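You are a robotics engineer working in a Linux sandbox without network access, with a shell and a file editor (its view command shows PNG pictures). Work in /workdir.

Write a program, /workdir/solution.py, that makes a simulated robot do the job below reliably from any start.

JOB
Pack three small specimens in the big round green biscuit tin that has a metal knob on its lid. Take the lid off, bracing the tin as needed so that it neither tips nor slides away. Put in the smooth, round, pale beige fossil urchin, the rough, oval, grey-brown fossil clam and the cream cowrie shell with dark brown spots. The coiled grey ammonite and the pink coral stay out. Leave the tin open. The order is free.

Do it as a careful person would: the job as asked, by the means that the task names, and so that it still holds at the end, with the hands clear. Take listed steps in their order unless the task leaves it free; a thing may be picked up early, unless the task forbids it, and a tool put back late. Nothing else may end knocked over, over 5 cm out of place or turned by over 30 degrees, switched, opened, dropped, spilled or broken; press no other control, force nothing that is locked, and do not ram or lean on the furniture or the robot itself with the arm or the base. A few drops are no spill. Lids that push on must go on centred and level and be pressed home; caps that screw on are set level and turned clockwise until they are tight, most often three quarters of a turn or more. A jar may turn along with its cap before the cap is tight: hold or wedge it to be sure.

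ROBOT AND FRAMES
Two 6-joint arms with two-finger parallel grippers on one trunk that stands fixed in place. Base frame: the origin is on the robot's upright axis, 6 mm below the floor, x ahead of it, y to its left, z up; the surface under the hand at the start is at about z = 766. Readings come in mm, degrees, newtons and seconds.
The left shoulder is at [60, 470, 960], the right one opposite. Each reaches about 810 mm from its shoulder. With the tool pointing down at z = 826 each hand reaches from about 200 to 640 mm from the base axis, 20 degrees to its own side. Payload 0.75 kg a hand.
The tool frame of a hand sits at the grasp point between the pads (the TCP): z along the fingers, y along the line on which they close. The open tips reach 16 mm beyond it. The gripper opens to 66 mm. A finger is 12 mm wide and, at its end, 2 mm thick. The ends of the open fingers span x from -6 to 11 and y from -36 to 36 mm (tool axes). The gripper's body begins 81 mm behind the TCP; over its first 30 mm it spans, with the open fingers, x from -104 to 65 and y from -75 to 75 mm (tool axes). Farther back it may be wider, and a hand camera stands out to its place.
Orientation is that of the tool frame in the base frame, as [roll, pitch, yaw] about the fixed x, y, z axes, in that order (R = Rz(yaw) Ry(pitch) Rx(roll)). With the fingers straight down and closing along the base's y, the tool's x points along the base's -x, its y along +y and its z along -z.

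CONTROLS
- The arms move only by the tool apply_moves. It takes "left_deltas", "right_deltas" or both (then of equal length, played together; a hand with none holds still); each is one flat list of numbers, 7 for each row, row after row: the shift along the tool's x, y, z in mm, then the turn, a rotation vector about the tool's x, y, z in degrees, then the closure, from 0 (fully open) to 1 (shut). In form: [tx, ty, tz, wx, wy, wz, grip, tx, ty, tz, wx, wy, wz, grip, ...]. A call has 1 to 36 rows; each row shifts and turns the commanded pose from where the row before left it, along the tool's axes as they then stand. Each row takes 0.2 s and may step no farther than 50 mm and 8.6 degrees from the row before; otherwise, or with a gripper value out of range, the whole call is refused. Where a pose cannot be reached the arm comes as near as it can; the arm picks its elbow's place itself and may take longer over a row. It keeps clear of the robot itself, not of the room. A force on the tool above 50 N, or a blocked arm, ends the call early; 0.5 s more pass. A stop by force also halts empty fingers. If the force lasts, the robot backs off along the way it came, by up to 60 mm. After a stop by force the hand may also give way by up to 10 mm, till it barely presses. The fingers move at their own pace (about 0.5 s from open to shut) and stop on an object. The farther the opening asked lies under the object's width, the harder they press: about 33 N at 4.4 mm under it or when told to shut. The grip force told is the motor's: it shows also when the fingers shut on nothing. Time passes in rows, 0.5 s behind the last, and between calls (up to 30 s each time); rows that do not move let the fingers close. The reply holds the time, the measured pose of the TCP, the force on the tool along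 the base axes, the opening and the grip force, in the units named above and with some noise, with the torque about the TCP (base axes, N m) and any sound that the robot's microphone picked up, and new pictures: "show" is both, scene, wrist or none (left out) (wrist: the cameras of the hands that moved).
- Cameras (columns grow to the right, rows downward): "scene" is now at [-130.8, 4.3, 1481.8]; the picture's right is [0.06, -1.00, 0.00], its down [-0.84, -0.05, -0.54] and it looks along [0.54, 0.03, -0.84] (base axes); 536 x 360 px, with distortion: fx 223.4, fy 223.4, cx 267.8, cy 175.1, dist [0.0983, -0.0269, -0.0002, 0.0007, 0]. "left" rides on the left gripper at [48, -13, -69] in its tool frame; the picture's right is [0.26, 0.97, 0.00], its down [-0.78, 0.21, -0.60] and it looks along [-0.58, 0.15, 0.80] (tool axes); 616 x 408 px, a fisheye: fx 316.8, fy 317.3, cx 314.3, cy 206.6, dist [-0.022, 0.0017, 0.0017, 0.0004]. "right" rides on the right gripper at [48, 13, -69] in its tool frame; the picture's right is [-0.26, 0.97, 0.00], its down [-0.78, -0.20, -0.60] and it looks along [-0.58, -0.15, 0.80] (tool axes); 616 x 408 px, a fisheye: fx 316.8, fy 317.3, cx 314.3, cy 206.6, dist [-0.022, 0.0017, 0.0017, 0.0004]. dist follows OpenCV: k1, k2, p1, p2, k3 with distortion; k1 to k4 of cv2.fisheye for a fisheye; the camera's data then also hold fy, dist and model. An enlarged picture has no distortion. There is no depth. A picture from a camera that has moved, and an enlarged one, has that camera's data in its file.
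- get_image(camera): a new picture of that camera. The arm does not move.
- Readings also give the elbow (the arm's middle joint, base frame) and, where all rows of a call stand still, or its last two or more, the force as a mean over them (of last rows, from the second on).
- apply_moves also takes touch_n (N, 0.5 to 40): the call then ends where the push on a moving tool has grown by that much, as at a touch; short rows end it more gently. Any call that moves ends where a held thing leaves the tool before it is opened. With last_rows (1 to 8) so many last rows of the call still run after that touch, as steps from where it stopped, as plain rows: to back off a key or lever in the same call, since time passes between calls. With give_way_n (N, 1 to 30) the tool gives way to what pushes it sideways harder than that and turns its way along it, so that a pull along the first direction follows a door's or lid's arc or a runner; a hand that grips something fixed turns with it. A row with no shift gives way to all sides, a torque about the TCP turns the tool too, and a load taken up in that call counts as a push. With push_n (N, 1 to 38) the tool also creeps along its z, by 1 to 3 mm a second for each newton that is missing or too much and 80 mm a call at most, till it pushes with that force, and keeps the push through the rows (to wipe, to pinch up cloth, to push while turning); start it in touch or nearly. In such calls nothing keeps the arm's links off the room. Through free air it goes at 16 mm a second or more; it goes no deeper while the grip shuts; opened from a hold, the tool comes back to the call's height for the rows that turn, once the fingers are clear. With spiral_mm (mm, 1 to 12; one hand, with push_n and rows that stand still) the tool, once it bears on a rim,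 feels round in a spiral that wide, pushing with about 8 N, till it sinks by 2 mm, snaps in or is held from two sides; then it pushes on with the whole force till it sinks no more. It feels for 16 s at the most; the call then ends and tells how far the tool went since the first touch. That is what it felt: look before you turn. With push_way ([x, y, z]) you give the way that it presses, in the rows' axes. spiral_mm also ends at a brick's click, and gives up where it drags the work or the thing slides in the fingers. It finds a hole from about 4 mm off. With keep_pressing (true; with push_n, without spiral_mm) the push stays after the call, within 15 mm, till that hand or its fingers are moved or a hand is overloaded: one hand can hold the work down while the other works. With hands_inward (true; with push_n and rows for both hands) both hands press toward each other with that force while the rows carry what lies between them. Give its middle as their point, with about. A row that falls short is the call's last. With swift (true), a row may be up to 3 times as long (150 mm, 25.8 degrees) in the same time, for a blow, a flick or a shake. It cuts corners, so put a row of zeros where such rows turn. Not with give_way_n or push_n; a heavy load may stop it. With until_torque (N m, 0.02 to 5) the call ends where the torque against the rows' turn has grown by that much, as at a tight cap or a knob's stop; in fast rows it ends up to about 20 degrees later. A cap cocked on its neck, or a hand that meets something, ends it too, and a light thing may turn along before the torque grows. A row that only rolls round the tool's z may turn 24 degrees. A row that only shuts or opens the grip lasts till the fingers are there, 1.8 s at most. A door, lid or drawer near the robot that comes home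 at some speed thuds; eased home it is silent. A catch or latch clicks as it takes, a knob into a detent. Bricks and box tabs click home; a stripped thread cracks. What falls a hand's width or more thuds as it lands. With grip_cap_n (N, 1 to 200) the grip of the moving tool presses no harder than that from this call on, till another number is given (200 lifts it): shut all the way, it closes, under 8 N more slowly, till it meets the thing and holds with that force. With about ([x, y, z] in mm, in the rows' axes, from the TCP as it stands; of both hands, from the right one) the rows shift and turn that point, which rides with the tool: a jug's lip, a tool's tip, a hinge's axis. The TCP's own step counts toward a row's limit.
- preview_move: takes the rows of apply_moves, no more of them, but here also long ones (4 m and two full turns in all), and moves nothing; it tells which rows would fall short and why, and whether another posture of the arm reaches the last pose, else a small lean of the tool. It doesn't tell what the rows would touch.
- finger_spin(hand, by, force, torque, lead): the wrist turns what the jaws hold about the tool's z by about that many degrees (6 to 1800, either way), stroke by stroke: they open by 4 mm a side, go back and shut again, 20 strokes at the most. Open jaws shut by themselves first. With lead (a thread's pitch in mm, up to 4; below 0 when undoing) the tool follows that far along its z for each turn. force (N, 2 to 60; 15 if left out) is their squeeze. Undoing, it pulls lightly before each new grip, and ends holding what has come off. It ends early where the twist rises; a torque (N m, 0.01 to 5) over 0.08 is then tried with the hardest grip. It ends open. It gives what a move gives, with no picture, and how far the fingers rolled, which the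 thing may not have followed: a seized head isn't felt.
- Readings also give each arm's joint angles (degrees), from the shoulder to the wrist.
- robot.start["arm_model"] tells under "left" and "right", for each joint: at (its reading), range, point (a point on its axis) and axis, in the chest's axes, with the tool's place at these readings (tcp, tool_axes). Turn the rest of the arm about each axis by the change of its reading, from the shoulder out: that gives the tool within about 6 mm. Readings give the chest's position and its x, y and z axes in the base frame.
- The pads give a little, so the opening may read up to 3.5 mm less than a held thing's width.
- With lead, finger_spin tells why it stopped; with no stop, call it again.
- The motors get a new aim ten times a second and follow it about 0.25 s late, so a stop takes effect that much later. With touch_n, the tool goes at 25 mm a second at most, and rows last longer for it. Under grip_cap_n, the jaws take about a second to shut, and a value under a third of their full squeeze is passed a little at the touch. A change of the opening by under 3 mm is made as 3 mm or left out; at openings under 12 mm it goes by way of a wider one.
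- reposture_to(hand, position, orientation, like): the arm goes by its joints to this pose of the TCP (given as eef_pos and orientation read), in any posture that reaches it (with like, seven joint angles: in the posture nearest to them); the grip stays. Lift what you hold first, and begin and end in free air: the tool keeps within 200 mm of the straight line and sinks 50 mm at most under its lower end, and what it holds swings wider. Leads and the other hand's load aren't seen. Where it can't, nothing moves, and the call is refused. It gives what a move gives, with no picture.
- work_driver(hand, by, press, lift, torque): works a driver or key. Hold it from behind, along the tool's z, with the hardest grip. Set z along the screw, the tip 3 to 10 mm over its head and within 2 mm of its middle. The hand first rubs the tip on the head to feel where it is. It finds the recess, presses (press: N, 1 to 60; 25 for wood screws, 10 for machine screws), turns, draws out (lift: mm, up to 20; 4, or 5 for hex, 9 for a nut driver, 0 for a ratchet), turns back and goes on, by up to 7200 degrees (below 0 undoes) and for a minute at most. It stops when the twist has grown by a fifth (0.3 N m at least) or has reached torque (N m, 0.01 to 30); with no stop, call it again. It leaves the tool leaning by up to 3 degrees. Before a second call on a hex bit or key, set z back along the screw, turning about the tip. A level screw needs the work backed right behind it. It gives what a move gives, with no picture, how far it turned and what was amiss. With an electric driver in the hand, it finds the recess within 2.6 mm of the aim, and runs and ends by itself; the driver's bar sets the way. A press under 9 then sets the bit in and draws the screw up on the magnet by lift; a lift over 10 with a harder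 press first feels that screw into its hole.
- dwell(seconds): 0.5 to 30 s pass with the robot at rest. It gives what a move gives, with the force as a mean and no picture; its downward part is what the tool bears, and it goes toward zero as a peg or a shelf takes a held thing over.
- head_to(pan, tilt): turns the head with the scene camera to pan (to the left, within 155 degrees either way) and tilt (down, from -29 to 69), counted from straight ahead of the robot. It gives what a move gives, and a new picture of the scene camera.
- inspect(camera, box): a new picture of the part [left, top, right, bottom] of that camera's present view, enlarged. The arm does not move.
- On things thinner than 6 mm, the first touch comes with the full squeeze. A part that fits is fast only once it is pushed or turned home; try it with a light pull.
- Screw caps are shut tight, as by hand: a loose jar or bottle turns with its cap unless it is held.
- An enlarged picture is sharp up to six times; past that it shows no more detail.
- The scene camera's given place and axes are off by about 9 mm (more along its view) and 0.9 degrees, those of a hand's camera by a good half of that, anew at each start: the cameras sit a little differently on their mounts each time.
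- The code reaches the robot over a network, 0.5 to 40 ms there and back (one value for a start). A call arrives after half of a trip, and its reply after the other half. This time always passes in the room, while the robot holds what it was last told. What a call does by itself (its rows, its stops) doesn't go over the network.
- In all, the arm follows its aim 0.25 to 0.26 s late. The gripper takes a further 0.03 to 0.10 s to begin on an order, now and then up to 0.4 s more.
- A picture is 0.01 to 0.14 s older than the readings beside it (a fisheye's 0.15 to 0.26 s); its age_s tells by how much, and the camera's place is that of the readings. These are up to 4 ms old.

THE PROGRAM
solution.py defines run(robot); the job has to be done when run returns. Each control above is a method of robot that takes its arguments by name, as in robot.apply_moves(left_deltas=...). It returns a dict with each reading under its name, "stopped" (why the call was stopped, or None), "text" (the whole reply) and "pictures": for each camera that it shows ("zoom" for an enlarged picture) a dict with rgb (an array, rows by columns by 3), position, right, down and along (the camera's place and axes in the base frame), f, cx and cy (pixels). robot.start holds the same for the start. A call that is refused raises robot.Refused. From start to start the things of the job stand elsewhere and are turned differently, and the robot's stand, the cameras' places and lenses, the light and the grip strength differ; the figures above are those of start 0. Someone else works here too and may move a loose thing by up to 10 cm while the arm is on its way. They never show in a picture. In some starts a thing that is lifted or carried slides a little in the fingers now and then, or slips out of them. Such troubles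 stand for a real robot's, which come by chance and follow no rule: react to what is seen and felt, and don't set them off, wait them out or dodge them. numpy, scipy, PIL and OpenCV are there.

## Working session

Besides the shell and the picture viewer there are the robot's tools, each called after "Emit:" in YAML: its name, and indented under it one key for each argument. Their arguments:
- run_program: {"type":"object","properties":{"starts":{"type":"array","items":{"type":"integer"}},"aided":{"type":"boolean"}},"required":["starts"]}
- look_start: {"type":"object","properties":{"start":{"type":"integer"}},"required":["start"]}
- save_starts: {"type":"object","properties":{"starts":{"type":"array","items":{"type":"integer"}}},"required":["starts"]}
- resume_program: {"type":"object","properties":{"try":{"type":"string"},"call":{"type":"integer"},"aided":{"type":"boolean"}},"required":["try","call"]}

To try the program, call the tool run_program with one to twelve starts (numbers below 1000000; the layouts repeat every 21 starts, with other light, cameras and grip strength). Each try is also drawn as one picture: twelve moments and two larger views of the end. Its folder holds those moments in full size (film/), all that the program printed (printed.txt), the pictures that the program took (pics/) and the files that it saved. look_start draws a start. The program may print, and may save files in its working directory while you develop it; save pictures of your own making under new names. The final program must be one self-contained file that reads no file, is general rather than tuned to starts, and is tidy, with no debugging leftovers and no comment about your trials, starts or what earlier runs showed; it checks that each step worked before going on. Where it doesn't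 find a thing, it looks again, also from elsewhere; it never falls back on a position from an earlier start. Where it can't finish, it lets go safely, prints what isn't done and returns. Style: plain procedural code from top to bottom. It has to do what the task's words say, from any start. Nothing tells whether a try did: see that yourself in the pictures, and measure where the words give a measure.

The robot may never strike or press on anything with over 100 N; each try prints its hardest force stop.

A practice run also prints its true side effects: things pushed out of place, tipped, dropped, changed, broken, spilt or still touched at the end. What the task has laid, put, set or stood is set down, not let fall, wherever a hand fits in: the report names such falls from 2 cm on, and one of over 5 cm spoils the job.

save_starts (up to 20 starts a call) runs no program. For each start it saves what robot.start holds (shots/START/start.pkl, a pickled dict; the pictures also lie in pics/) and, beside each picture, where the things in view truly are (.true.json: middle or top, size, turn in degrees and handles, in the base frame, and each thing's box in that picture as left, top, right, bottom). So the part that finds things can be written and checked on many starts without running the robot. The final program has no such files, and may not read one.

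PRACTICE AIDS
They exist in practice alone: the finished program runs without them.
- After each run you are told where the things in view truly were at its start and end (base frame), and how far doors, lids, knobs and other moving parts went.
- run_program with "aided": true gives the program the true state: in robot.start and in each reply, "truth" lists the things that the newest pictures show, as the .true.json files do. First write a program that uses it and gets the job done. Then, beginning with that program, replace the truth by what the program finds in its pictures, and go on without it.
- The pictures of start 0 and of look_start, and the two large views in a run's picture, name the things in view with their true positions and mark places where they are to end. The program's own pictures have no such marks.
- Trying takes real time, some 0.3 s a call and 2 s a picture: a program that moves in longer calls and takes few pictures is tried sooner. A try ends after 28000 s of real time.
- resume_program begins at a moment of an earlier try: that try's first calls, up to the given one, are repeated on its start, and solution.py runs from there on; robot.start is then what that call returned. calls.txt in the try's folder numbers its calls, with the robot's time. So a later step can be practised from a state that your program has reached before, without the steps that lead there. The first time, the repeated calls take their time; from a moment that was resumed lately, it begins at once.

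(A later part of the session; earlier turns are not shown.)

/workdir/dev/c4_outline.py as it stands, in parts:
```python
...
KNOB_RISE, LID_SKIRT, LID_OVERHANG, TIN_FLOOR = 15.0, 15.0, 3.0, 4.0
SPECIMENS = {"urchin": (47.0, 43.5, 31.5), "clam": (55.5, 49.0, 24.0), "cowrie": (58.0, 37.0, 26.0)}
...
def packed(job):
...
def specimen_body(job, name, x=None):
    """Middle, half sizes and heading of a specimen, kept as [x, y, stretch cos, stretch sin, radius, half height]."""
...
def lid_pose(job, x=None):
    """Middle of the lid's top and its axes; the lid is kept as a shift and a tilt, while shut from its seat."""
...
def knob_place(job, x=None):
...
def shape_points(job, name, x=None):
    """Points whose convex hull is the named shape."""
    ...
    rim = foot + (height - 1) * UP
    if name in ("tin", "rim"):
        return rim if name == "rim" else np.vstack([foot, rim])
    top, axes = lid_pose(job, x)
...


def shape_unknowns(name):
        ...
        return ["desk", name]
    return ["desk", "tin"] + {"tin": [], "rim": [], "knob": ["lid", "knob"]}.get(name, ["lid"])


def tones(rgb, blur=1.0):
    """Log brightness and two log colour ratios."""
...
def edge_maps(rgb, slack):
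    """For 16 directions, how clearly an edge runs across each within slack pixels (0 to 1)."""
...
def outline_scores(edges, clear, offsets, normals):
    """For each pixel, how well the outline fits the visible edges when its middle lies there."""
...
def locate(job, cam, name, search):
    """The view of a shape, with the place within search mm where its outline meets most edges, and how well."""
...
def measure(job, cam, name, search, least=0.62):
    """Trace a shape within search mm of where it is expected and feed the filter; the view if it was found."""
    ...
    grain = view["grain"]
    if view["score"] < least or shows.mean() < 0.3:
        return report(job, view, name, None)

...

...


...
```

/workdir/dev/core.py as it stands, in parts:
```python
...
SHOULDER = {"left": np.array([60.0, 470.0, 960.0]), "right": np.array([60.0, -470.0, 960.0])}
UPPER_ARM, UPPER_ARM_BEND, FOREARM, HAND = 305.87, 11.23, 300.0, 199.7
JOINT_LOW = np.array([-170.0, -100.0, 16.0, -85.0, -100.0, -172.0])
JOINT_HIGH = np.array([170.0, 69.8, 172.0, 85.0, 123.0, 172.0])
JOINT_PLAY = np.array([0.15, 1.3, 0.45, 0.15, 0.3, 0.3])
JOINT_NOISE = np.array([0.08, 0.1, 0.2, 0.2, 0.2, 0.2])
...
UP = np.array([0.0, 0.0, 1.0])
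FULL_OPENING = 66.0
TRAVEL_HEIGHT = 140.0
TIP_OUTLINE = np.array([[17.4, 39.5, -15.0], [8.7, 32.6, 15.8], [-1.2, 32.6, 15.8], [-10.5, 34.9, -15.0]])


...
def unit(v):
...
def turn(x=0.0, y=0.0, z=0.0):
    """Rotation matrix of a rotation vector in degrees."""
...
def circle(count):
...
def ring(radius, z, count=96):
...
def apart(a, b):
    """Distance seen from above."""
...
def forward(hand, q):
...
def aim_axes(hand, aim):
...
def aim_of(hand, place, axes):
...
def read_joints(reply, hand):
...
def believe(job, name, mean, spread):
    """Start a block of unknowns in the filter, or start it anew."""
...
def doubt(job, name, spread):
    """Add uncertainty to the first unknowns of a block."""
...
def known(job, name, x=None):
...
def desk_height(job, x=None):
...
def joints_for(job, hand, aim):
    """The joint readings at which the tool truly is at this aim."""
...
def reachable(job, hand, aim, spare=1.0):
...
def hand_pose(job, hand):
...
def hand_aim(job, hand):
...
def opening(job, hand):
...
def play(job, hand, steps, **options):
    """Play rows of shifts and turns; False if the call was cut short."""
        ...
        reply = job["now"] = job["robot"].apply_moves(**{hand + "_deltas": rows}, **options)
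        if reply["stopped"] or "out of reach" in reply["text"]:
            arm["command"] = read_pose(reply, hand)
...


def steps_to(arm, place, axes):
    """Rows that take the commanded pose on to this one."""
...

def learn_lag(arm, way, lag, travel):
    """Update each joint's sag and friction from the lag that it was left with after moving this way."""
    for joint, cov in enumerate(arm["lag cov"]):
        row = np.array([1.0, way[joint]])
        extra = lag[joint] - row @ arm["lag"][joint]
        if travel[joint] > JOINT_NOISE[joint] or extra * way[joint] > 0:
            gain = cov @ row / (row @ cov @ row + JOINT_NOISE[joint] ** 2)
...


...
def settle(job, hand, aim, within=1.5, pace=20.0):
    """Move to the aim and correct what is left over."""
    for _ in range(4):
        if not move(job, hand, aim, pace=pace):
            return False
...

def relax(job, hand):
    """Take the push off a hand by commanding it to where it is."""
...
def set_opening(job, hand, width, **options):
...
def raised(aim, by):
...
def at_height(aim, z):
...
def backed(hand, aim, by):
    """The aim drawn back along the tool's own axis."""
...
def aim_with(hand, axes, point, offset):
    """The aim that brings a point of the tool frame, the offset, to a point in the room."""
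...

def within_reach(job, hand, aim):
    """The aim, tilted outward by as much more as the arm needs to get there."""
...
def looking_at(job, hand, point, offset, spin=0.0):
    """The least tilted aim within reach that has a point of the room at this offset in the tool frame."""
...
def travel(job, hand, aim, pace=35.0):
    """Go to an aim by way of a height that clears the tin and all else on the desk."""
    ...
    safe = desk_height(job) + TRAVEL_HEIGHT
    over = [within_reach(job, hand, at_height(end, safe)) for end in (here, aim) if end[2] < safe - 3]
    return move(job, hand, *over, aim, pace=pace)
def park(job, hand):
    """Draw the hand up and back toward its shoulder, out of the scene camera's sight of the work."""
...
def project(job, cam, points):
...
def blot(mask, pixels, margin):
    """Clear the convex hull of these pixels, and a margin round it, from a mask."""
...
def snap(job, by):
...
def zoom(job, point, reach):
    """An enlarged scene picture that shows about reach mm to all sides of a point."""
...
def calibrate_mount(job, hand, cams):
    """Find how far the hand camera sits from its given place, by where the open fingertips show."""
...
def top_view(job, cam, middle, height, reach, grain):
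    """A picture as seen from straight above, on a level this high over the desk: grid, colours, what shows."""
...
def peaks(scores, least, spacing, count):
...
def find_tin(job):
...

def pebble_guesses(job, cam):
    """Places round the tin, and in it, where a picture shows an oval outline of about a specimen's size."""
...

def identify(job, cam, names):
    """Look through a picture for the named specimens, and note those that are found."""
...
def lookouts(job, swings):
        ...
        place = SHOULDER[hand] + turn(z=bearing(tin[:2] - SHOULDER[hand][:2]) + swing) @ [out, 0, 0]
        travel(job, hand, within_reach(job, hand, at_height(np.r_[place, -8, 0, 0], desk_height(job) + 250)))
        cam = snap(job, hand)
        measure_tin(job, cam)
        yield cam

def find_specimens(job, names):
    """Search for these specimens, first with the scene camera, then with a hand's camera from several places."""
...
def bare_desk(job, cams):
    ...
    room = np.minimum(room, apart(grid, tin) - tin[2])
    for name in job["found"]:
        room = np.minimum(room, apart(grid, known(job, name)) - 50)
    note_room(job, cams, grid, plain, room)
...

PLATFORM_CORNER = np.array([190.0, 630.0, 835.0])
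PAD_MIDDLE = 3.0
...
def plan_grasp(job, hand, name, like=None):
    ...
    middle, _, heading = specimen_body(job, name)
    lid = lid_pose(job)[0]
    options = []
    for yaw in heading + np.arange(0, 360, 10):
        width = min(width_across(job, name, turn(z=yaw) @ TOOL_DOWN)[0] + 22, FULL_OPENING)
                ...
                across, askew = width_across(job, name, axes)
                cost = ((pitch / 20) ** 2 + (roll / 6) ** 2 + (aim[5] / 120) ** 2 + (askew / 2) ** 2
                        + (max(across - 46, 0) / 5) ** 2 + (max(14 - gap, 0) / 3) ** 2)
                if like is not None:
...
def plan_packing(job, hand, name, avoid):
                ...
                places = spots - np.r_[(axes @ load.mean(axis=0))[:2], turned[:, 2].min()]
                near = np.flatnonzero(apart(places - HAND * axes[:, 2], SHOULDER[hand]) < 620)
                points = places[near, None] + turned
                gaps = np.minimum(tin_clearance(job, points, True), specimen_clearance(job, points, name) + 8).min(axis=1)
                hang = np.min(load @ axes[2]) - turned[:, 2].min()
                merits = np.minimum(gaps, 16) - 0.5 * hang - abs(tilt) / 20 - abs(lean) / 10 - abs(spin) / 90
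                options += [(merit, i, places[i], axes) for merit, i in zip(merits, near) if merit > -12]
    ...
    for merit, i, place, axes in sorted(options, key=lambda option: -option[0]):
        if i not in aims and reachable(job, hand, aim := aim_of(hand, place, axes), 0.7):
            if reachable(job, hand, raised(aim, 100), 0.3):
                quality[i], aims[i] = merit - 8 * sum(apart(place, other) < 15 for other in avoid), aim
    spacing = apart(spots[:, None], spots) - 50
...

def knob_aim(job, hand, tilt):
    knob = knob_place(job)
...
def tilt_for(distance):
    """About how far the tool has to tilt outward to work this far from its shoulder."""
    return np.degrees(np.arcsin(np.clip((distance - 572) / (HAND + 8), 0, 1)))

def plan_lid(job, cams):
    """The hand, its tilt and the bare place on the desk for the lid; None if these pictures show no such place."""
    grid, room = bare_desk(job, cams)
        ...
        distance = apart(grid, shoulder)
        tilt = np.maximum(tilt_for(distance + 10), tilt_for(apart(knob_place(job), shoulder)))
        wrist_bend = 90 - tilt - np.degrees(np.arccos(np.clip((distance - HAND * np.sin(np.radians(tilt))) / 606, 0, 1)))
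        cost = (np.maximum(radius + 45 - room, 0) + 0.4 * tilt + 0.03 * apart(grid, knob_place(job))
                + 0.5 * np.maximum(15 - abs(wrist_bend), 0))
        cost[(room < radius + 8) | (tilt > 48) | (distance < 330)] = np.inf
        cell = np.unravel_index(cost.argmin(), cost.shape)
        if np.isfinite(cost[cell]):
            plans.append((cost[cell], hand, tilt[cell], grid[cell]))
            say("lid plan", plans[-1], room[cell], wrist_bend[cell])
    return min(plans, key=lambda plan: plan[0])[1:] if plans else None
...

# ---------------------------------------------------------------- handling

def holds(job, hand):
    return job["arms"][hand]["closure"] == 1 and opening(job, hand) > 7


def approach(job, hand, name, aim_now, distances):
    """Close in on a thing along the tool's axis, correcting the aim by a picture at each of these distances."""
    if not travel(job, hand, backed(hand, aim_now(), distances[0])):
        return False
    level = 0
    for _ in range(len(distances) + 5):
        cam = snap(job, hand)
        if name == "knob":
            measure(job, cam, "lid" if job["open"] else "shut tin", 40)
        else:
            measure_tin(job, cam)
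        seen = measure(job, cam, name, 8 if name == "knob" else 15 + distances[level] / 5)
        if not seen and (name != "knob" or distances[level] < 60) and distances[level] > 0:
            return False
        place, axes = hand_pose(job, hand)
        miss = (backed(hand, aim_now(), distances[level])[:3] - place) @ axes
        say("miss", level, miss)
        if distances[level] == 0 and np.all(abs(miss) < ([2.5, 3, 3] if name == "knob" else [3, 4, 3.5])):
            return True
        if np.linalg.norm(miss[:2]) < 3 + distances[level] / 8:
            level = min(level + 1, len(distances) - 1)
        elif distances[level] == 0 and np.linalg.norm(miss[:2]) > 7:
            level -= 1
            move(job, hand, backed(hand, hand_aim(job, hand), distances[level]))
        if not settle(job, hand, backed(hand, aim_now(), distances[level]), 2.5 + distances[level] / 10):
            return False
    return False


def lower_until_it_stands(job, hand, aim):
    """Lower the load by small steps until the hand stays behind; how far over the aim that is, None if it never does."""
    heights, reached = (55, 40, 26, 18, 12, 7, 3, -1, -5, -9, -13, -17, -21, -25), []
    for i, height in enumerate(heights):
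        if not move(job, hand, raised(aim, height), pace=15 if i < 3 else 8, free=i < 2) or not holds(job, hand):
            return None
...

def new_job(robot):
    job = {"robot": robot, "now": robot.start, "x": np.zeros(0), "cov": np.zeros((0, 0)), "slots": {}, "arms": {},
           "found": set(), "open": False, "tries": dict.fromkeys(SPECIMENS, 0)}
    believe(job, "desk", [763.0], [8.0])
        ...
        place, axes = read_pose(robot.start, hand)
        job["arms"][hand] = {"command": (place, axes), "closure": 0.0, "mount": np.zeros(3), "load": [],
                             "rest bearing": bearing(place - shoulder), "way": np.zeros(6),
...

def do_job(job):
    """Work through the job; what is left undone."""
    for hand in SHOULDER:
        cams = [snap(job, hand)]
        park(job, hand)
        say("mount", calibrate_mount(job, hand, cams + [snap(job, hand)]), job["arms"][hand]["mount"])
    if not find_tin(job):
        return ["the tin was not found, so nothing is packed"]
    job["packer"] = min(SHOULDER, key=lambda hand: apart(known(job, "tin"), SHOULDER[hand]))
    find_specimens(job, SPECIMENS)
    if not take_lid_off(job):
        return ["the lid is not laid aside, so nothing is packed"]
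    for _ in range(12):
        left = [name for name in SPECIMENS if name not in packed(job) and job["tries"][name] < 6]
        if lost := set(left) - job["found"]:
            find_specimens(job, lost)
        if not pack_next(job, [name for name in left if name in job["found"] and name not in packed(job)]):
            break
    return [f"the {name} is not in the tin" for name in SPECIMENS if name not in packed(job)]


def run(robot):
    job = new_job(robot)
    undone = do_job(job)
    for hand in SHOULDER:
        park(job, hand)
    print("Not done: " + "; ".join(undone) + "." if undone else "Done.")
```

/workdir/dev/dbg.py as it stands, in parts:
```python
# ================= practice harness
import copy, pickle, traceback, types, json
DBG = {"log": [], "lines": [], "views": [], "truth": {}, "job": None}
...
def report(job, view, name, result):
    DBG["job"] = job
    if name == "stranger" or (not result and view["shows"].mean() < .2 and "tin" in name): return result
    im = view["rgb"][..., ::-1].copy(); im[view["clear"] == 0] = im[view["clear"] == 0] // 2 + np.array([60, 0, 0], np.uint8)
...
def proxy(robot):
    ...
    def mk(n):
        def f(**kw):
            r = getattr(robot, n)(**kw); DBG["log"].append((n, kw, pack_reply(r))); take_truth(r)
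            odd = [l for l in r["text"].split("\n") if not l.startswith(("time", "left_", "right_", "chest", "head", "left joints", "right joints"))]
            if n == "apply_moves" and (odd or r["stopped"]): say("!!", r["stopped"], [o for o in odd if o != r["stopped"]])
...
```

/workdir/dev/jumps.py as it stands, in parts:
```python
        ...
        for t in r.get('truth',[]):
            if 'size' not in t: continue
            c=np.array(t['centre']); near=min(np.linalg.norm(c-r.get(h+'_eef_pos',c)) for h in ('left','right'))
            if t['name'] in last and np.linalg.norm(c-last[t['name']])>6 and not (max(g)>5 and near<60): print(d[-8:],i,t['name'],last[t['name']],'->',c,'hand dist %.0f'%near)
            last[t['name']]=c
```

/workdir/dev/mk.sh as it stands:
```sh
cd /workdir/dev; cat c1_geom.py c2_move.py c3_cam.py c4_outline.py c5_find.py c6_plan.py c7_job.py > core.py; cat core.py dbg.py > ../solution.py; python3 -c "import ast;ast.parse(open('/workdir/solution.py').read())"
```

```bash
cd /workdir/dev; sed -i "s/if 'size' not in t: continue/if 'size' not in t or 'moss' in t['name']: continue/; s/>6 and not/>12 and not/" jumps.py; python3 - <<'E'
from ed import *
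# ---- geometry
sub('c1_geom.py','JOINT_LOW = np.array([-170.0, -100.0, 16.0,','JOINT_LOW = np.array([-170.0, -100.0, 30.0,')
sub('c1_geom.py','TRAVEL_HEIGHT = 140.0\n','TRAVEL_HEIGHT = 140.0\nLEAST_ELBOW_BEND = 36.0\n')
# ---- moving
fn('c2_move.py','within_reach','')
fn('c2_move.py','move','''
def eased(job, hand, aim):
    """The aim, kept off the arm's base and tilted so that neither the elbow nor the wrist is quite straight."""
    out = aim[:2] - SHOULDER[hand][:2]
    aim = np.r_[aim[:2] + max(215 - np.linalg.norm(out), 0) * unit(out), aim[2:]]
    if joints_for(job, hand, aim)[2] < LEAST_ELBOW_BEND:
        for step in 32 / 2 ** np.arange(9):
            if joints_for(job, hand, aim + np.r_[0, 0, 0, step, 0, 0])[2] < LEAST_ELBOW_BEND:
                aim[3] += step
    wrist = joints_for(job, hand, aim)[4]
    if abs(wrist) < 3.5:
        aim[3] += (wrist - np.copysign(3.5, wrist)) / 1.3
    return aim


def glide(job, hand, corners, pace, free):
    """Play one path at about pace mm a row, leading each joint by the lag that it has shown in free air."""
    arm = job["arms"][hand]
    legs = np.diff(corners, axis=0)
    elbow = np.diff([joints_for(job, hand, corner)[2] for corner in corners])
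    lengths = np.max([np.linalg.norm(legs[:, :3], axis=1), 5 * np.linalg.norm(legs[:, 3:], axis=1), 6 * abs(elbow)], axis=0)
    marks = np.r_[0, np.cumsum(lengths + 1e-6)]
    count = int(marks[-1] / pace) + 3
    speeds = np.minimum(np.minimum(np.arange(1, count + 1) / 2, np.arange(count, 0, -1) ** 2 / 9), 1)
    q = turned = read_joints(job["now"], hand)
    way, steps = arm["way"], []
    for mark in marks[-1] * np.cumsum(speeds) / speeds.sum():
        goal = joints_for(job, hand, eased(job, hand, np.array([np.interp(mark, marks, column) for column in corners.T])))
        moving = abs(goal - q) > JOINT_NOISE
        turned = np.where(moving & (np.sign(goal - q) != way), q, turned)
        way, q = np.where(moving, np.sign(goal - q), way), np.where(moving, goal, q)
        command = np.clip(goal + arm["lag"][:, 0] + way * arm["lag"][:, 1], JOINT_LOW, JOINT_HIGH)
        steps += steps_to(arm, *forward(hand, command))
    arrived = play(job, hand, steps + [np.zeros(6)])
    arm["lag cov"][:, 0, 0] += (0.1 * JOINT_PLAY * (1 + min(marks[-1], 300) / 100)) ** 2
    if arrived and free:
        q = read_joints(job["now"], hand)
        learn_lag(arm, way, command - q, way * (q - turned), range(6) if abs(q[4]) > 20 else (0, 1, 2, 4))
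    arm["way"] = way
    doubt(job, hand, np.full(3, 0.3 + min(marks[-1], 400) / 400))
    return arrived


def move(job, hand, *aims, pace=35.0, free=True):
    """Go through the aims; False if the hand met something or lost its load.

    A stretched arm reads its own friction as a large force, so a stop there is followed by one slower try.
    """
    corners = np.array([hand_aim(job, hand), *aims], float)
    path = [eased(job, hand, aim) for a, b in zip(corners, corners[1:]) for aim in np.linspace(a, b, 9)[1:]]
    path = np.array([corners[0], *path])
    if glide(job, hand, path, pace, free):
        return True
    stop = job["now"]["stopped"] or ""
    if "left the tool" in stop or ("force" in stop and read_joints(job["now"], hand)[2] > 65):
        return False
    here = hand_aim(job, hand)
    nearest = np.argmin(np.linalg.norm(path - here, axis=1))
    return glide(job, hand, np.array([here, *path[nearest:]]), pace / 2, free)
''')
sub('c2_move.py','def learn_lag(arm, way, lag, travel):','def learn_lag(arm, way, lag, gone, joints):')
sub('c2_move.py','''    for joint, cov in enumerate(arm["lag cov"]):
        row = np.array([1.0, way[joint]])''','''    for joint in joints:
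        cov, row = arm["lag cov"][joint], np.array([1.0, way[joint]])''')
sub('c2_move.py','if travel[joint] >','if gone[joint] >')
sub('c2_move.py','[within_reach(job, hand, at_height(end, safe)) for end','[at_height(end, safe) for end')
sub('c2_move.py','''        if reply["stopped"] or''','''        job["popped"] |= "pop" in reply["text"].partition("heard")[2]
        if reply["stopped"] or''')
sub('c2_move.py','for _ in range(4):\n        if not move','for _ in range(3):\n        if not move')
# ---- shapes
sub('c4_outline.py','''    if name in ("tin", "rim"):
        return rim if name == "rim" else np.vstack([foot, rim])''','''    if name in ("tin", "rim", "foot"):
        return np.vstack({"tin": [foot, rim], "rim": [rim], "foot": [foot, (foot + rim) / 2]}[name])''')
sub('c4_outline.py','''["desk", "tin"] + {"tin": [], "rim": [], "knob": ["lid", "knob"]}.get(name, ["lid"])''','''["desk", "tin"] + {"shut tin": ["lid"], "lid": ["lid"], "knob": ["lid", "knob"]}.get(name, [])''')
sub('c4_outline.py','shows.mean() < 0.3:','shows.mean() < (0.25 if name == "rim" else 0.35):')
# ---- finding
fn('c5_find.py','pebble_guesses','''
def oval_places(job, cam):
    """Places round the tin, and in it, where a picture shows a brownish oval of about a specimen's size."""
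    grain, tin = 1.8, known(job, "tin")
    grid, rgb, clear = top_view(job, cam, tin, 14, 520, grain)
    edges, ways = edge_maps(rgb, 1), circle(32)
    ovals = [(r, r, 0) for r in (22, 25, 28)] + [(a, b, h) for a, b in ((30, 20), (29, 24)) for h in range(0, 180, 20)]
    scores = 0
    for a, b, heading in ovals:
        axes = turn(z=heading)[:2, :2]
        scores = np.maximum(scores, outline_scores(edges, clear, ways * [a, b] @ axes.T / grain, ways * [b, a] @ axes.T))
    _, blueness, greenness = np.moveaxis(tones(rgb, 4), 2, 0)
    likely = (clear > 0) & (abs(greenness + 0.25) < 0.45) & (abs(blueness - greenness + 0.2) < 0.3)
    return [grid[cell] for cell in peaks(scores * likely * (apart(grid, tin) < 490), 0.5, 30 / grain, 12)]
''')
fn('c5_find.py','identify','''
def identify(job, cam):
    """Look through a picture for the specimens whose places are not known, and note those that are found."""
    for place in oval_places(job, cam):
        if len(job["found"]) == len(SPECIMENS):
            return
        if any(apart(place, known(job, name)) < 25 for name in packed(job)):
            continue
        close = zoom(job, np.r_[place, desk_height(job) + 14], 90) if cam["by"] == "scene" else cam
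        x, cov, fits = job["x"], job["cov"], []
        for name in SPECIMENS:
            job["x"], job["cov"] = x.copy(), cov.copy()
            view = try_as(job, close, name, place)
            if view and view["shows"].mean() > 0.8:
                fits.append((unlikeness(view, name), name, job["x"], job["cov"]))
        job["x"], job["cov"] = x, cov
        cost, name, x, cov = min(fits, key=lambda fit: fit[0], default=(np.inf, None, x, cov))
        say("  looks", place, name, float(cost))
        if cost < 14 and name not in job["found"]:
            job["x"], job["cov"] = x, cov
            job["found"] = {other for other in job["found"] if apart(known(job, other), known(job, name)) > 25} | {name}
''')
fn('c5_find.py','find_specimens','''
def find_specimens(job):
    """Search for the missing specimens, first with the scene camera, then with a hand's camera from several places."""
    cam = survey(job, 380)
    follow_tin(job)
    identify(job, cam)
    cams = lookouts(job, [(0, 110), (25, 280), (0, 300), (-22, 220), (45, 280), (22, 80), (-18, 60), (50, 130), (0, 0)])
    while len(job["found"]) < len(SPECIMENS) and (cam := next(cams, None)):
        identify(job, cam)
''')
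fn('c5_find.py','measure_tin','''
def measure_tin(job, cam, search=40, least=0.62):
    return measure(job, cam, "tin" if job["open"] else "shut tin", search, least)


def follow_tin(job):
    """See with the scene camera where the tin stands now, in case it has been moved."""
    return measure_tin(job, zoom(job, np.r_[known(job, "tin")[:2], desk_height(job) + 45], 230), 120, 0.74)


def resting_lid(job, place, tilt):
    """The lid at this place and tilt, as low as the desk and the tin let it lie."""
    tin = known(job, "tin")
    underside = np.vstack([ring(r, -LID_SKIRT) for r in np.linspace(0, tin[2], 8)]) @ turn(*tilt).T
    ground = np.where(apart(underside + np.r_[place, 0], tin) < tin[2], tin[3], 0)
    return np.r_[place, np.max(ground - underside[:, 2]), tilt]


def find_lid(job, cam, near):
    """Find the loose lid near a place in a picture, whether it lies on the desk, on the tin or against it."""
    tin, guesses = known(job, "tin"), []
    for place in near[:2] + np.vstack([[0, 0], 70 * circle(6)]):
        away = np.cross(UP, unit(np.r_[place - tin[:2] + 0.1, 0]))[:2]
        for slope in (0, 12, 28) if apart(place, tin) < 230 else (0,):
            believe(job, "lid", resting_lid(job, place, slope * away), [])
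            guesses.append((locate(job, cam, "lid", 45)["score"], known(job, "lid")))
    for _, guess in sorted(guesses, key=lambda guess: -guess[0])[:8]:
        before = job["x"].copy(), job["cov"].copy()
        for search in (45, 10):
            believe(job, "lid", guess, [40, 40, 8, 6, 6])
            traced = measure(job, cam, "lid", search)
            guess = resting_lid(job, known(job, "lid")[:2], known(job, "lid")[3:])
        close = zoom(job, knob_place(job), 90) if traced and cam["by"] == "scene" else cam
        if traced and measure(job, close, "knob", 9, 0.75):
            return True
        job["x"], job["cov"] = before
    return False


def look_for_lid(job, hand, near):
    """Search for the loose lid, first with the scene camera, then with a hand's camera from above."""
    point = np.r_[near[:2], desk_height(job) + 40]
    park(job, hand)
    if find_lid(job, zoom(job, point, 220), near):
        return True
    for spin in (0, 50, -50):
        travel(job, hand, looking_at(job, hand, point, [-50, 0, 270], spin))
        if find_lid(job, snap(job, hand), near):
            return True
    return False


def foot_in_picture(job):
    """Where the scene camera shows the tin's lower edge, in mm across its view; None if it doesn't show."""
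    tin = known(job, "tin")
    foot = np.r_[tin[:2], desk_height(job)]
    cam = zoom(job, foot, 140)
    blot(cam["clear"], project(job, cam, foot + np.vstack([ring(tin[2] + 5, 55), ring(tin[2] + 5, 150)])), 0)
    view = locate(job, cam, "foot", 22)
    say("foot", view["score"], view["grain"] * (view["outline"].mean(axis=0) - view["half"]))
    return view["grain"] * view["outline"].mean(axis=0) if view["score"] > 0.55 else None
''')
sub('c5_find.py','within_reach(job, hand, at_height(np.r_[place, -8, 0, 0], desk_height(job) + 250))','at_height(np.r_[place, -8, 0, 0], desk_height(job) + 250)')
sub('c5_find.py','''    for name in job["found"]:
        room''','''    if job["open"]:
        room = np.minimum(room, apart(grid, known(job, "lid")) - tin[2])
    for name in job["found"]:
        room''')
# ---- planning
sub('c6_plan.py','[190.0, 630.0, 835.0]','[178.0, 608.0, 835.0]')
sub('c6_plan.py','''    lid = lid_pose(job)[0]
    options = []''','''    lid = lid_pose(job)[0]
    packing_tilt = min(tilt_for(apart(known(job, "tin"), SHOULDER[hand]) + 30), 35) * reaches_tin(job, hand)
    options = []''')
sub('c6_plan.py','''cost = ((pitch / 20) ** 2 + (roll / 6) ** 2 + (aim[5] / 120) ** 2 + (askew / 2) ** 2
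''','''cost = ((pitch / 25) ** 2 + ((aim[3] - packing_tilt) / 25) ** 2 + (roll / 6) ** 2
                        + (aim[5] / 120) ** 2 + (askew / 2) ** 2
''')
sub('c6_plan.py','''                hang = np.min(load @ axes[2]) - turned[:, 2].min()
                merits = np.minimum(gaps, 16) - 0.5 * hang -''','''                sink = load.mean(axis=0) @ axes[2] - turned[:, 2].min() - known(job, name)[5]
                merits = np.minimum(gaps, 16) - 0.4 * sink -''')
sub('c6_plan.py','''        if i not in aims and reachable(job, hand, aim := aim_of(hand, place, axes), 0.7):
            if reachable(job, hand, raised(aim, 100), 0.3):
                quality[i], aims[i] = merit - 8 * sum(apart(place, other) < 15 for other in avoid), aim''','''        if i not in aims and reachable(job, hand, aim := aim_of(hand, place, axes), 0.7):
            quality[i], aims[i] = merit - 12 * sum(apart(place, other) < 25 for other in avoid), aim''')
sub('c6_plan.py','SHOULDER[hand]) < 620)\n','SHOULDER[hand]) < 610)\n')
fn('c6_plan.py','knob_aim','''
def knob_aim(job, hand):
    """The least tilted aim that has the knob between the pads and leaves the arm room to lift it."""
    knob, lid_axes = knob_place(job), lid_pose(job)[1]
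    options = [aim_with(hand, lid_axes @ aim_axes(hand, np.r_[knob, tilt, 0, 0]), knob, [PAD_MIDDLE, 0, 8])
               for tilt in range(55)]
    return next((aim for aim in options if reachable(job, hand, raised(aim, 50), 0.7)), options[-1])


def reaches_tin(job, hand):
    return hand == job["packer"] or apart(known(job, "tin"), SHOULDER[hand]) < 650
''')
sub('c6_plan.py','(distance - 572)','(distance - 568)')
sub('c6_plan.py','The hand, its tilt and the bare','The hand and the bare')
sub('c6_plan.py','(cost[cell], hand, tilt[cell], grid[cell])','(cost[cell], hand, grid[cell])')
sub('c6_plan.py','''        wrist_bend = 90 - tilt - np.degrees(np.arccos(np.clip((distance - HAND * np.sin(np.radians(tilt))) / 606, 0, 1)))
        cost = (np.maximum(radius + 45 - room, 0) + 0.4 * tilt + 0.03 * apart(grid, knob_place(job))
                + 0.5 * np.maximum(15 - abs(wrist_bend), 0))
        cost[(room < radius + 8) | (tilt > 48) | (distance < 330)] = np.inf
''','''        cost = np.maximum(radius + 45 - room, 0) + 0.4 * tilt + 0.03 * apart(grid, knob_place(job))
        cost[(room < radius + 8) | (tilt > 50) | (distance < 330) | (tilt_for(distance + 20) > tilt)] = np.inf
''')
sub('c6_plan.py','tilt = np.maximum(tilt_for(distance + 10), tilt_for(apart(knob_place(job), shoulder)))','tilt = tilt_for(apart(knob_place(job), shoulder))')
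sub('c6_plan.py',', wrist_bend[cell])',')')
s=open('c7_job.py').read()
newjob=s[s.index('def new_job'):s.index('def do_job')]
newjob=newjob.replace('"open": False,','"open": False, "popped": False,').replace('''        job["arms"][hand] = {"command": (place, axes),''','''        level = Rotation.from_euler("xyz", np.round(robot.start[hand + "_orientation"], -1), degrees=True).as_matrix()
        command = place + HAND * (level - axes)[:, 2], level
        job["arms"][hand] = {"command": command,''')
open('c7_job.py','w').write('''# ---------------------------------------------------------------- handling

def holds(job, hand):
    return job["arms"][hand]["closure"] == 1 and opening(job, hand) > 5


def look_at(job, hand, name, distance):
    """Measure the tin or lid, and then the thing that the hand is closing in on, in a new picture of its camera."""
    cam = snap(job, hand)
    if name == "knob":
        whole = measure(job, cam, "lid" if job["open"] else "shut tin", 40)
        return measure(job, cam, name, 9, 0.7) or (whole and distance > 60)
    measure_tin(job, cam)
    return measure(job, cam, name, 15 + distance / 5, 0.68)


def approach(job, hand, name, aim_now, tolerance):
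    """Close in on a thing along the tool's axis, correcting the aim by pictures; False if it isn't where it was."""
    if not travel(job, hand, backed(hand, aim_now(), 130)) or not look_at(job, hand, name, 130):
        return False
    for distance in (70, 32, 32, 32):
        if not settle(job, hand, backed(hand, aim_now(), distance), 1 + distance / 10):
            return False
        if not look_at(job, hand, name, distance):
            return False
        place, axes = hand_pose(job, hand)
        if distance < 70 and np.linalg.norm((aim_now()[:3] - place) @ axes[:, :2]) < 5:
            break
    lead = np.zeros(6)
    for _ in range(3):
        if not move(job, hand, aim_now() + lead, pace=12, free=False):
            return False
        seen = look_at(job, hand, name, 0)
        place, axes = hand_pose(job, hand)
        miss = aim_now()[:3] - place
        say("miss", miss @ axes, bool(seen))
        if job["now"][hand + "_wrist_force"][2] > 16:
            relax(job, hand)
            break
        if np.all(abs(miss @ axes) < tolerance):
            break
        lead[:3] += 0.8 * np.clip(miss, -6, 6)
    return np.all(abs(miss @ axes) < 2 * np.array(tolerance))


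def lower_until_it_stands(job, hand, aim, heights=(55, 40, 26, 18, 12, 7, 3, -1, -5, -9, -13, -17, -21, -25)):
    """Lower the load by small steps until the hand stays behind; how far over the aim that is, None if it is lost."""
    reached = []
    for i, height in enumerate(heights):
        arrived = move(job, hand, raised(aim, height), pace=15 if i < 3 else 8, free=i < 2)
        if not holds(job, hand):
            return None
        reached.append(hand_pose(job, hand)[0][2] - aim[2])
        stuck = i > 2 and reached[-3] - reached[-1] < 0.3 * (heights[i - 2] - height)
        pressing = job["now"][hand + "_wrist_force"][2] > 20
        if not arrived or ((stuck or pressing) and reached[-1] - height > 3):
            break
    return reached[-1]


def let_go(job, hand):
    """Open the fingers a little, with no push left on what they held, and rise clear of it."""
    if holds(job, hand):
        relax(job, hand)
        set_opening(job, hand, opening(job, hand) + 11)
    job["arms"][hand]["load"] = []
    here = hand_aim(job, hand)
    move(job, hand, at_height(here, max(here[2] + 30, desk_height(job) + TRAVEL_HEIGHT)), pace=15)
    set_opening(job, hand, FULL_OPENING)


def give_up_hold(job, hand):
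    """Stand whatever the hand holds on what is right under it, and draw the hand clear."""
    if holds(job, hand):
        here = hand_aim(job, hand)
        lower_until_it_stands(job, hand, here, np.arange(0, desk_height(job) - here[2] - 10, -7))
    let_go(job, hand)


def pull_lid_free(job, hand):
    """Lift the gripped lid off its seat; if the tin comes along, stand it back and rock the lid against the desk."""
    grip, foot = hand_aim(job, hand), foot_in_picture(job)
    for rock in (3, 5, 7, 0):
        if not move(job, hand, raised(grip, 18), pace=5, free=False):
            return False
        if not job["popped"] and hand_aim(job, hand)[2] < grip[2] + 12 and not settle(job, hand, raised(grip, 18), 5, 5):
            return False
        if job["popped"] or foot is None or (now := foot_in_picture(job)) is None or np.linalg.norm(now - foot) < 4:
            return True
        sways = [grip + np.r_[0, 0, 3, rock * way, 2 * rock * way[0]] for way in np.tile(circle(4), (2, 1))]
        if not move(job, hand, *sways, grip, pace=10, free=False):
            return False
    return False


def carry_lid(job, hand, spot):
    """Take the lid by its knob and lay it level on this spot of the desk; False if that went wrong."""
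    if not approach(job, hand, "knob", lambda: knob_aim(job, hand), [2.5, 3, 2.5]):
        return False
    job["popped"] = False
    set_opening(job, hand, 0, grip_cap_n=LID_GRIP)
    place, axes = hand_pose(job, hand)
    knob, grip = knob_place(job), hand_aim(job, hand)
    angles = aim_of(hand, knob, lid_pose(job)[1].T @ axes)[3:]
    target = np.r_[spot, desk_height(job) + LID_SKIRT + known(job, "knob")[2]]
    down = aim_with(hand, aim_axes(hand, np.r_[target, angles]), target, (knob - place) @ axes)
    if not holds(job, hand):
        return False
    believe(job, "lid", np.r_[lid_pose(job)[0] - desk_height(job) * UP, known(job, "lid")[3:]], [5, 5, 5, 2, 2])
    job["open"] = True
    if apart(knob, known(job, "tin")) < 15 and not pull_lid_free(job, hand):
        return False
    high = down[2] + known(job, "tin")[3] + 38
    return (settle(job, hand, np.r_[grip[:2], high, down[3:]], 8, 12)
            and move(job, hand, at_height(down, high), raised(down, 70), pace=22)
            and lower_until_it_stands(job, hand, down) is not None)


def lid_is_aside(job):
    """Whether the lid lies level on the desk, clear of the tin."""
    lid, tin = known(job, "lid"), known(job, "tin")
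    say("lid at", lid)
    return apart(lid, tin) > 2 * tin[2] and np.hypot(*lid[3:]) < 4.5 and lid[2] < LID_SKIRT + 12


def take_lid_off(job):
    """Lay the lid on a bare part of the desk and check that it lies there, trying again from wherever it ends up."""
    for _ in range(5):
        cams = [survey(job, 480)]
        if not job["open"] and not follow_tin(job) and not find_tin(job):
            return False
        more = lookouts(job, [(25, 250), (50, 200), (70, 200), (40, 100), (-20, 250)])
        while not (plan := plan_lid(job, cams)):
            cams.append(next(more, None))
            if cams[-1] is None:
                return job["open"] and apart(known(job, "lid"), known(job, "tin")) > 2 * known(job, "tin")[2]
        hand, spot = plan
        park(job, OTHER[hand])
        travel(job, hand, looking_at(job, hand, knob_place(job), [-170, 0, 160]))
        cam = snap(job, hand)
        for name in ("lid" if job["open"] else "shut tin", *sorted(job["found"])):
            measure(job, cam, name, 40, 0.7)
        if carry_lid(job, hand, spot):
            near = spot
            let_go(job, hand)
        else:
            near = hand_pose(job, hand)[0]
            give_up_hold(job, hand)
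        if job["open"]:
            if not look_for_lid(job, hand, near):
                return bool(follow_tin(job))
            if lid_is_aside(job):
                return True
    return False


def pick_up(job, hand, name, axes):
    """Make sure from close by that this is the specimen, grasp it and lift it; False if any of that fails."""
    travel(job, hand, backed(hand, grasp_aim(job, hand, name, axes), 130))
    view = look_at(job, hand, name, 150)
    if view:
        say("check", name, float(unlikeness(view, name)), looks_of(view))
    if not view or unlikeness(view, name) > 60 or not (plan := plan_grasp(job, hand, name, axes)):
        return False
    _, axes, width = plan
    say("grasp plan", plan[0], width)
    set_opening(job, hand, width)
    if not approach(job, hand, name, lambda: grasp_aim(job, hand, name, axes), [2.5, 4, 3.5]):
        return False
    held = set_opening(job, hand, 0, grip_cap_n=SPECIMEN_GRIP)
    say("expected", width_across(job, name, axes))
    if abs(held - width_across(job, name, axes)[0]) > 8:
        return False
    place, axes = hand_pose(job, hand)
    load = (shape_points(job, name) - place) @ axes
    job["arms"][hand]["load"] = [load - [0, load[:, 1].mean(), 0]]
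    job["found"].discard(name)
    tin, low = known(job, "tin"), backed(hand, hand_aim(job, hand), 50)
    inward = np.clip(apart(tin, low) - 180, 0, 80) * unit(tin[:2] - low[:2])
    beside = low + np.r_[inward, 10, 0, 0, 0]
    move(job, hand, low, beside, at_height(beside, desk_height(job) + TRAVEL_HEIGHT), pace=15)
    return holds(job, hand)


def set_down(job, hand, name, aim, leeway):
    """Lower the held specimen on to the aim, let go once it stands, and see where it lies; False if it didn't stand."""
    if not (travel(job, hand, raised(aim, 100), pace=20) and settle(job, hand, raised(aim, 85), 4)):
        return False
    over = lower_until_it_stands(job, hand, aim)
    say("over", over)
    if over is None or over > leeway:
        return False
    place, axes = hand_pose(job, hand)
    load = place + job["arms"][hand]["load"][0] @ axes.T
    spread = np.cov(load[:, :2].T)
    old = known(job, name)
    stretch = np.hypot(*old[2:4]) * unit(np.array([spread[0, 0] - spread[1, 1], 2 * spread[0, 1]]))
    believe(job, name, np.r_[load[:, :2].mean(axis=0), stretch, old[4:]], [8, 8, 1.5, 1.5, 0.5, 0.5])
    let_go(job, hand)
    middle = specimen_body(job, name)[0]
    for spin in (0, 60):
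        travel(job, hand, looking_at(job, hand, middle, [-15, 0, 145], spin))
        cam = snap(job, hand)
        measure(job, cam, "rim", 20)
        for other in packed(job):
            doubt(job, other, [3, 3])
            measure(job, cam, other, 15, 0.68)
        if measure(job, cam, name, 25, 0.68):
            job["found"].add(name)
            break
    return True


def sight_tin(job, hand):
    """Bring the loaded hand over the tin, wherever that stands now; False if no camera shows the tin."""
    for _ in range(2):
        tin = known(job, "tin")
        if not travel(job, hand, looking_at(job, hand, np.r_[tin[:2], desk_height(job) + tin[3]], [-15, 0, 85]), pace=22):
            return False
        from_afar = follow_tin(job)
        if measure(job, snap(job, hand), "rim", 25) or from_afar:
            return True
        park(job, hand)
        follow_tin(job)
    return False


def put_in_tin(job, hand, name):
    """Stand the held specimen on the tin's floor, trying elsewhere if it meets something on the way down."""
    tried = []
    for leeway in (13, 18, 30):
        if not (holds(job, hand) and sight_tin(job, hand)) or (aim := plan_packing(job, hand, name, tried)) is None:
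            return False
        if set_down(job, hand, name, aim, leeway):
            return True
        tried.append(aim)
    return False


def put_on_desk(job, hand, name, spot, angles):
    """Stand the held specimen on this spot of the desk, with the hand turned about as when it took it."""
    (load,) = job["arms"][hand]["load"]
    axes = aim_axes(hand, eased(job, hand, np.r_[spot, desk_height(job) + 90, angles]))
    aim = at_height(aim_with(hand, axes, np.r_[spot, 0], load.mean(axis=0)), desk_height(job) - np.min(load @ axes[2]))
    return set_down(job, hand, name, aim, 18)


def pack_next(job, names):
    """Pack the easiest of these specimens, or bring it within the packing hand's reach; False if none can be taken."""
    choices = []
    for name in names:
        for hand in (job["packer"], OTHER[job["packer"]]):
            if apart(known(job, name), SHOULDER[hand]) < 760 and (plan := plan_grasp(job, hand, name)):
                choices.append((plan[0] + 8 * (not reaches_tin(job, hand)) + 3 * job["tries"][name], name, hand, plan[1]))
                if plan[0] < 4:
                    break
    if not choices:
        return False
    say("choices", [(round(c[0], 1), c[1], c[2]) for c in choices])
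    _, name, hand, axes = min(choices, key=lambda choice: choice[0])
    job["tries"][name] += 1
    origin = grasp_aim(job, hand, name, axes)
    spot = None if reaches_tin(job, hand) else plan_handover(job)
    park(job, OTHER[hand])
    if not pick_up(job, hand, name, axes):
        job["found"].discard(name)
        let_go(job, hand)
        return True
    done = put_in_tin(job, hand, name) if spot is None else put_on_desk(job, hand, name, spot, origin[3:])
    if not done and not (holds(job, hand) and put_on_desk(job, hand, name, origin[:2], origin[3:])):
        give_up_hold(job, hand)
    return True


# ---------------------------------------------------------------- the job

'''+newjob+'''def do_job(job):
    """Work through the job; what is left undone."""
    for hand in SHOULDER:
        cams = [snap(job, hand)]
        park(job, hand)
        say("mount", calibrate_mount(job, hand, cams + [snap(job, hand)]), job["arms"][hand]["mount"])
    if not find_tin(job):
        return ["the tin was not found, so nothing is packed"]
    job["packer"] = min(SHOULDER, key=lambda hand: apart(known(job, "tin"), SHOULDER[hand]))
    find_specimens(job)
    if not take_lid_off(job):
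        return ["the lid is not laid aside, so nothing is packed"]
    for _ in range(14):
        job["packer"] = min(SHOULDER, key=lambda hand: apart(known(job, "tin"), SHOULDER[hand]))
        if len(job["found"]) < len(SPECIMENS):
            find_specimens(job)
        waiting = [name for name in sorted(job["found"]) if name not in packed(job) and job["tries"][name] < 7]
        if not pack_next(job, waiting):
            break
    return [f"the {name} is not in the tin" for name in SPECIMENS if name not in packed(job)]


def run(robot):
    job = new_job(robot)
    undone = do_job(job)
    for hand in SHOULDER:
        park(job, hand)
    print("Not done: " + "; ".join(undone) + "." if undone else "Done.")
''')
sub('c1_geom.py','UPPER_ARM, UPPER','OTHER = {"left": "right", "right": "left"}\nUPPER_ARM, UPPER')
sub('c1_geom.py','FULL_OPENING = 66.0\n','FULL_OPENING = 66.0\nLID_GRIP, SPECIMEN_GRIP = 200, 12\n')
sub('dbg.py','if name == "stranger" or (not','if (name in SPECIMENS and sys._getframe(3).f_code.co_name == "try_as") or (not')
sub('dbg.py','import copy, pickle,','import sys, copy, pickle,')
sub('dbg.py','"left joints",','"stops so far", "left joints",')
E
bash mk.sh; grep -n within_reach core.py; python3 -m pyflakes ../solution.py 2>&1 | head
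```

```text
python3.13: No module named pyflakes
```

Emit:
run_program:
  starts: [0,7,8,17,18]
  aided: true

```text
start 0: the program crashed; ended at 9 s after 12 calls; force stops 0; side effects: none; picture: runs/010_start0/film.png
truly, at the start (base frame, mm): round tin middle [519.0, 80.0, 808.0], turned -86.0 degrees; fossil urchin middle [315.0, 35.0, 781.0], turned 70.0 degrees; fossil clam middle [305.0, 154.0, 777.0], turned 62.0 degrees; cowrie shell middle [287.0, 233.0, 779.0], turned 28.0 degrees; lid middle [519.0, 80.0, 854.0], turned -86.0 degrees
truly, at the end (base frame, mm): round tin middle [519.0, 80.0, 808.0], turned -86.0 degrees; fossil urchin middle [315.0, 35.0, 781.0], turned 70.0 degrees; fossil clam middle [305.0, 154.0, 777.0], turned 62.0 degrees; cowrie shell middle [287.0, 233.0, 779.0], turned 28.0 degrees; door bolt middle [404.0, -409.0, 1039.0], slid to 0.0 (shut 0.0, open 18.0); lid middle [519.0, 80.0, 854.0], turned -86.0 degrees
truly, parts that move: door bolt slides from 0 (shut) to 18 (open) mm: 0 at the start, 0 to 0 on the way, 0 at the end
Traceback (most recent call last):
  File "solution.py", line 1515, in run
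    try: _run(proxy(robot))
         ~~~~^^^^^^^^^^^^^^
  File "solution.py", line 1436, in run
    undone = do_job(job)
  File "solution.py", line 1421, in do_job
    find_specimens(job)
    ~~~~~~~~~~~~~~^^^^^
  File "solution.py", line 857, in find_specimens
    follow_tin(job)
    ~~~~~~~~~~^^^^^
  File "solution.py", line 870, in follow_tin
    return measure_tin(job, zoom(job, np.r_[known(job, "tin")[:2], desk_height(job) + 45], 230), 120, 0.74)
  File "solution.py", line 865, in measure_tin
    return measure(job, cam, "tin" if job["open"] else "shut tin", search, least)
TypeError: measure() takes 4 positional arguments but 5 were given

start 7: the program crashed; ended at 14 s after 22 calls; force stops 0; side effects: none; picture: runs/010_start7/film.png
truly, at the start (base frame, mm): round tin middle [570.0, 17.0, 802.0], turned -86.0 degrees; fossil urchin middle [427.0, -27.0, 775.0], turned 166.0 degrees; fossil clam middle [347.0, -14.0, 771.0], turned 98.0 degrees; cowrie shell middle [442.0, 164.0, 773.0], turned -83.0 degrees; lid middle [570.0, 17.0, 848.0], turned -86.0 degrees; door bolt middle [457.0, -472.0, 1033.0], slid to 0.0 (shut 0.0, open 18.0); right table drawer middle [515.0, 143.0, 670.0], slid to 0.0 (shut 0.0, open 290.0); pink coral middle [678.0, -158.0, 788.0], turned -56.0 degrees; specimen dish middle [677.0, -156.0, 776.0], turned -86.0 degrees
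truly, at the end (base frame, mm): round tin middle [570.0, 17.0, 802.0], turned -86.0 degrees; fossil urchin middle [427.0, -27.0, 775.0], turned 166.0 degrees; fossil clam middle [347.0, -14.0, 771.0], turned 98.0 degrees; cowrie shell middle [442.0, 164.0, 773.0], turned -83.0 degrees; door bolt middle [457.0, -472.0, 1033.0], slid to 0.0 (shut 0.0, open 18.0)
truly, parts that move: door bolt slides from 0 (shut) to 18 (open) mm: 0 at the start, 0 to 0 on the way, 0 at the end; right table drawer slides from 0 (shut) to 290 (open) mm: 0 at the start, 0 to 0 on the way, 0 at the end
Traceback (most recent call last):
  File "solution.py", line 1515, in run
    try: _run(proxy(robot))
         ~~~~^^^^^^^^^^^^^^
  File "solution.py", line 1436, in run
    undone = do_job(job)
  File "solution.py", line 1421, in do_job
    find_specimens(job)
    ~~~~~~~~~~~~~~^^^^^
  File "solution.py", line 857, in find_specimens
    follow_tin(job)
    ~~~~~~~~~~^^^^^
  File "solution.py", line 870, in follow_tin
    return measure_tin(job, zoom(job, np.r_[known(job, "tin")[:2], desk_height(job) + 45], 230), 120, 0.74)
  File "solution.py", line 865, in measure_tin
    return measure(job, cam, "tin" if job["open"] else "shut tin", search, least)
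TypeError: measure() takes 4 positional arguments but 5 were given

start 8: the program crashed; ended at 9 s after 12 calls; force stops 0; side effects: none; picture: runs/010_start8/film.png
truly, at the start (base frame, mm): round tin middle [532.0, -32.0, 808.0], turned -95.0 degrees; fossil urchin middle [484.0, -172.0, 781.0], turned 24.0 degrees; fossil clam middle [482.0, 121.0, 777.0], turned 94.0 degrees; cowrie shell middle [418.0, 215.0, 778.0], turned -179.0 degrees; lid middle [532.0, -32.0, 853.0], turned -95.0 degrees; door bolt middle [342.0, -496.0, 1038.0], slid to 0.0 (shut 0.0, open 18.0); pink coral middle [611.0, -222.0, 793.0], turned -65.0 degrees; specimen dish middle [611.0, -220.0, 781.0], turned -95.0 degrees; right table drawer middle [498.0, 102.0, 676.0], slid to 0.0 (shut 0.0, open 290.0)
truly, at the end (base frame, mm): round tin middle [532.0, -32.0, 808.0], turned -95.0 degrees; fossil urchin middle [484.0, -172.0, 781.0], turned 24.0 degrees; fossil clam middle [482.0, 121.0, 777.0], turned 94.0 degrees; cowrie shell middle [418.0, 215.0, 778.0], turned -179.0 degrees; door bolt middle [342.0, -496.0, 1038.0], slid to 0.0 (shut 0.0, open 18.0)
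truly, parts that move: door bolt slides from 0 (shut) to 18 (open) mm: 0 at the start, 0 to 0 on the way, 0 at the end; right table drawer slides from 0 (shut) to 290 (open) mm: 0 at the start, 0 to 0 on the way, 0 at the end
Traceback (most recent call last):
  File "solution.py", line 1515, in run
    try: _run(proxy(robot))
         ~~~~^^^^^^^^^^^^^^
  File "solution.py", line 1436, in run
    undone = do_job(job)
  File "solution.py", line 1421, in do_job
    find_specimens(job)
    ~~~~~~~~~~~~~~^^^^^
  File "solution.py", line 857, in find_specimens
    follow_tin(job)
    ~~~~~~~~~~^^^^^
  File "solution.py", line 870, in follow_tin
    return measure_tin(job, zoom(job, np.r_[known(job, "tin")[:2], desk_height(job) + 45], 230), 120, 0.74)
  File "solution.py", line 865, in measure_tin
    return measure(job, cam, "tin" if job["open"] else "shut tin", search, least)
TypeError: measure() takes 4 positional arguments but 5 were given

start 17: the program crashed; ended at 6 s after 11 calls; force stops 0; side effects: none; picture: runs/010_start17/film.png
truly, at the start (base frame, mm): round tin middle [563.0, -697.0, 807.0], turned -133.0 degrees; fossil urchin middle [390.0, -557.0, 780.0], turned -170.0 degrees; fossil clam middle [507.0, -426.0, 776.0], turned 66.0 degrees; cowrie shell middle [602.0, -477.0, 777.0], turned 31.0 degrees; lid middle [563.0, -697.0, 852.0], turned -133.0 degrees
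truly, at the end (base frame, mm): round tin middle [563.0, -697.0, 807.0], turned -133.0 degrees; fossil urchin middle [390.0, -557.0, 780.0], turned -170.0 degrees; fossil clam middle [507.0, -426.0, 776.0], turned 66.0 degrees; cowrie shell middle [602.0, -477.0, 777.0], turned 31.0 degrees; lid middle [563.0, -697.0, 852.0], turned -133.0 degrees
Traceback (most recent call last):
  File "solution.py", line 1515, in run
    try: _run(proxy(robot))
         ~~~~^^^^^^^^^^^^^^
  File "solution.py", line 1436, in run
    undone = do_job(job)
  File "solution.py", line 1421, in do_job
    find_specimens(job)
    ~~~~~~~~~~~~~~^^^^^
  File "solution.py", line 857, in find_specimens
    follow_tin(job)
    ~~~~~~~~~~^^^^^
  File "solution.py", line 870, in follow_tin
    return measure_tin(job, zoom(job, np.r_[known(job, "tin")[:2], desk_height(job) + 45], 230), 120, 0.74)
  File "solution.py", line 865, in measure_tin
    return measure(job, cam, "tin" if job["open"] else "shut tin", search, least)
TypeError: measure() takes 4 positional arguments but 5 were given

start 18: the program crashed; ended at 9 s after 12 calls; force stops 0; side effects: none; picture: runs/010_start18/film.png
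truly, at the start (base frame, mm): round tin middle [427.0, 785.0, 806.0], turned -41.0 degrees; fossil urchin middle [428.0, 532.0, 780.0], turned -142.0 degrees; fossil clam middle [155.0, 715.0, 777.0], turned 56.0 degrees; cowrie shell middle [228.0, 649.0, 776.0], turned 114.0 degrees; door bolt middle [694.0, 360.0, 1037.0], slid to 0.0 (shut 0.0, open 18.0); lid middle [427.0, 785.0, 852.0], turned -41.0 degrees
truly, at the end (base frame, mm): round tin middle [427.0, 785.0, 806.0], turned -41.0 degrees; fossil urchin middle [428.0, 532.0, 780.0], turned -142.0 degrees; fossil clam middle [155.0, 715.0, 777.0], turned 56.0 degrees; cowrie shell middle [228.0, 649.0, 776.0], turned 114.0 degrees; door bolt middle [694.0, 360.0, 1037.0], slid to 0.0 (shut 0.0, open 18.0)
truly, parts that move: door bolt slides from 0 (shut) to 18 (open) mm: 0 at the start, 0 to 0 on the way, 0 at the end
Traceback (most recent call last):
  File "solution.py", line 1515, in run
    try: _run(proxy(robot))
         ~~~~^^^^^^^^^^^^^^
  File "solution.py", line 1436, in run
    undone = do_job(job)
  File "solution.py", line 1421, in do_job
    find_specimens(job)
    ~~~~~~~~~~~~~~^^^^^
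  File "solution.py", line 857, in find_specimens
    follow_tin(job)
    ~~~~~~~~~~^^^^^
  File "solution.py", line 870, in follow_tin
    return measure_tin(job, zoom(job, np.r_[known(job, "tin")[:2], desk_height(job) + 45], 230), 120, 0.74)
  File "solution.py", line 865, in measure_tin
    return measure(job, cam, "tin" if job["open"] else "shut tin", search, least)
TypeError: measure() takes 4 positional arguments but 5 were given
```

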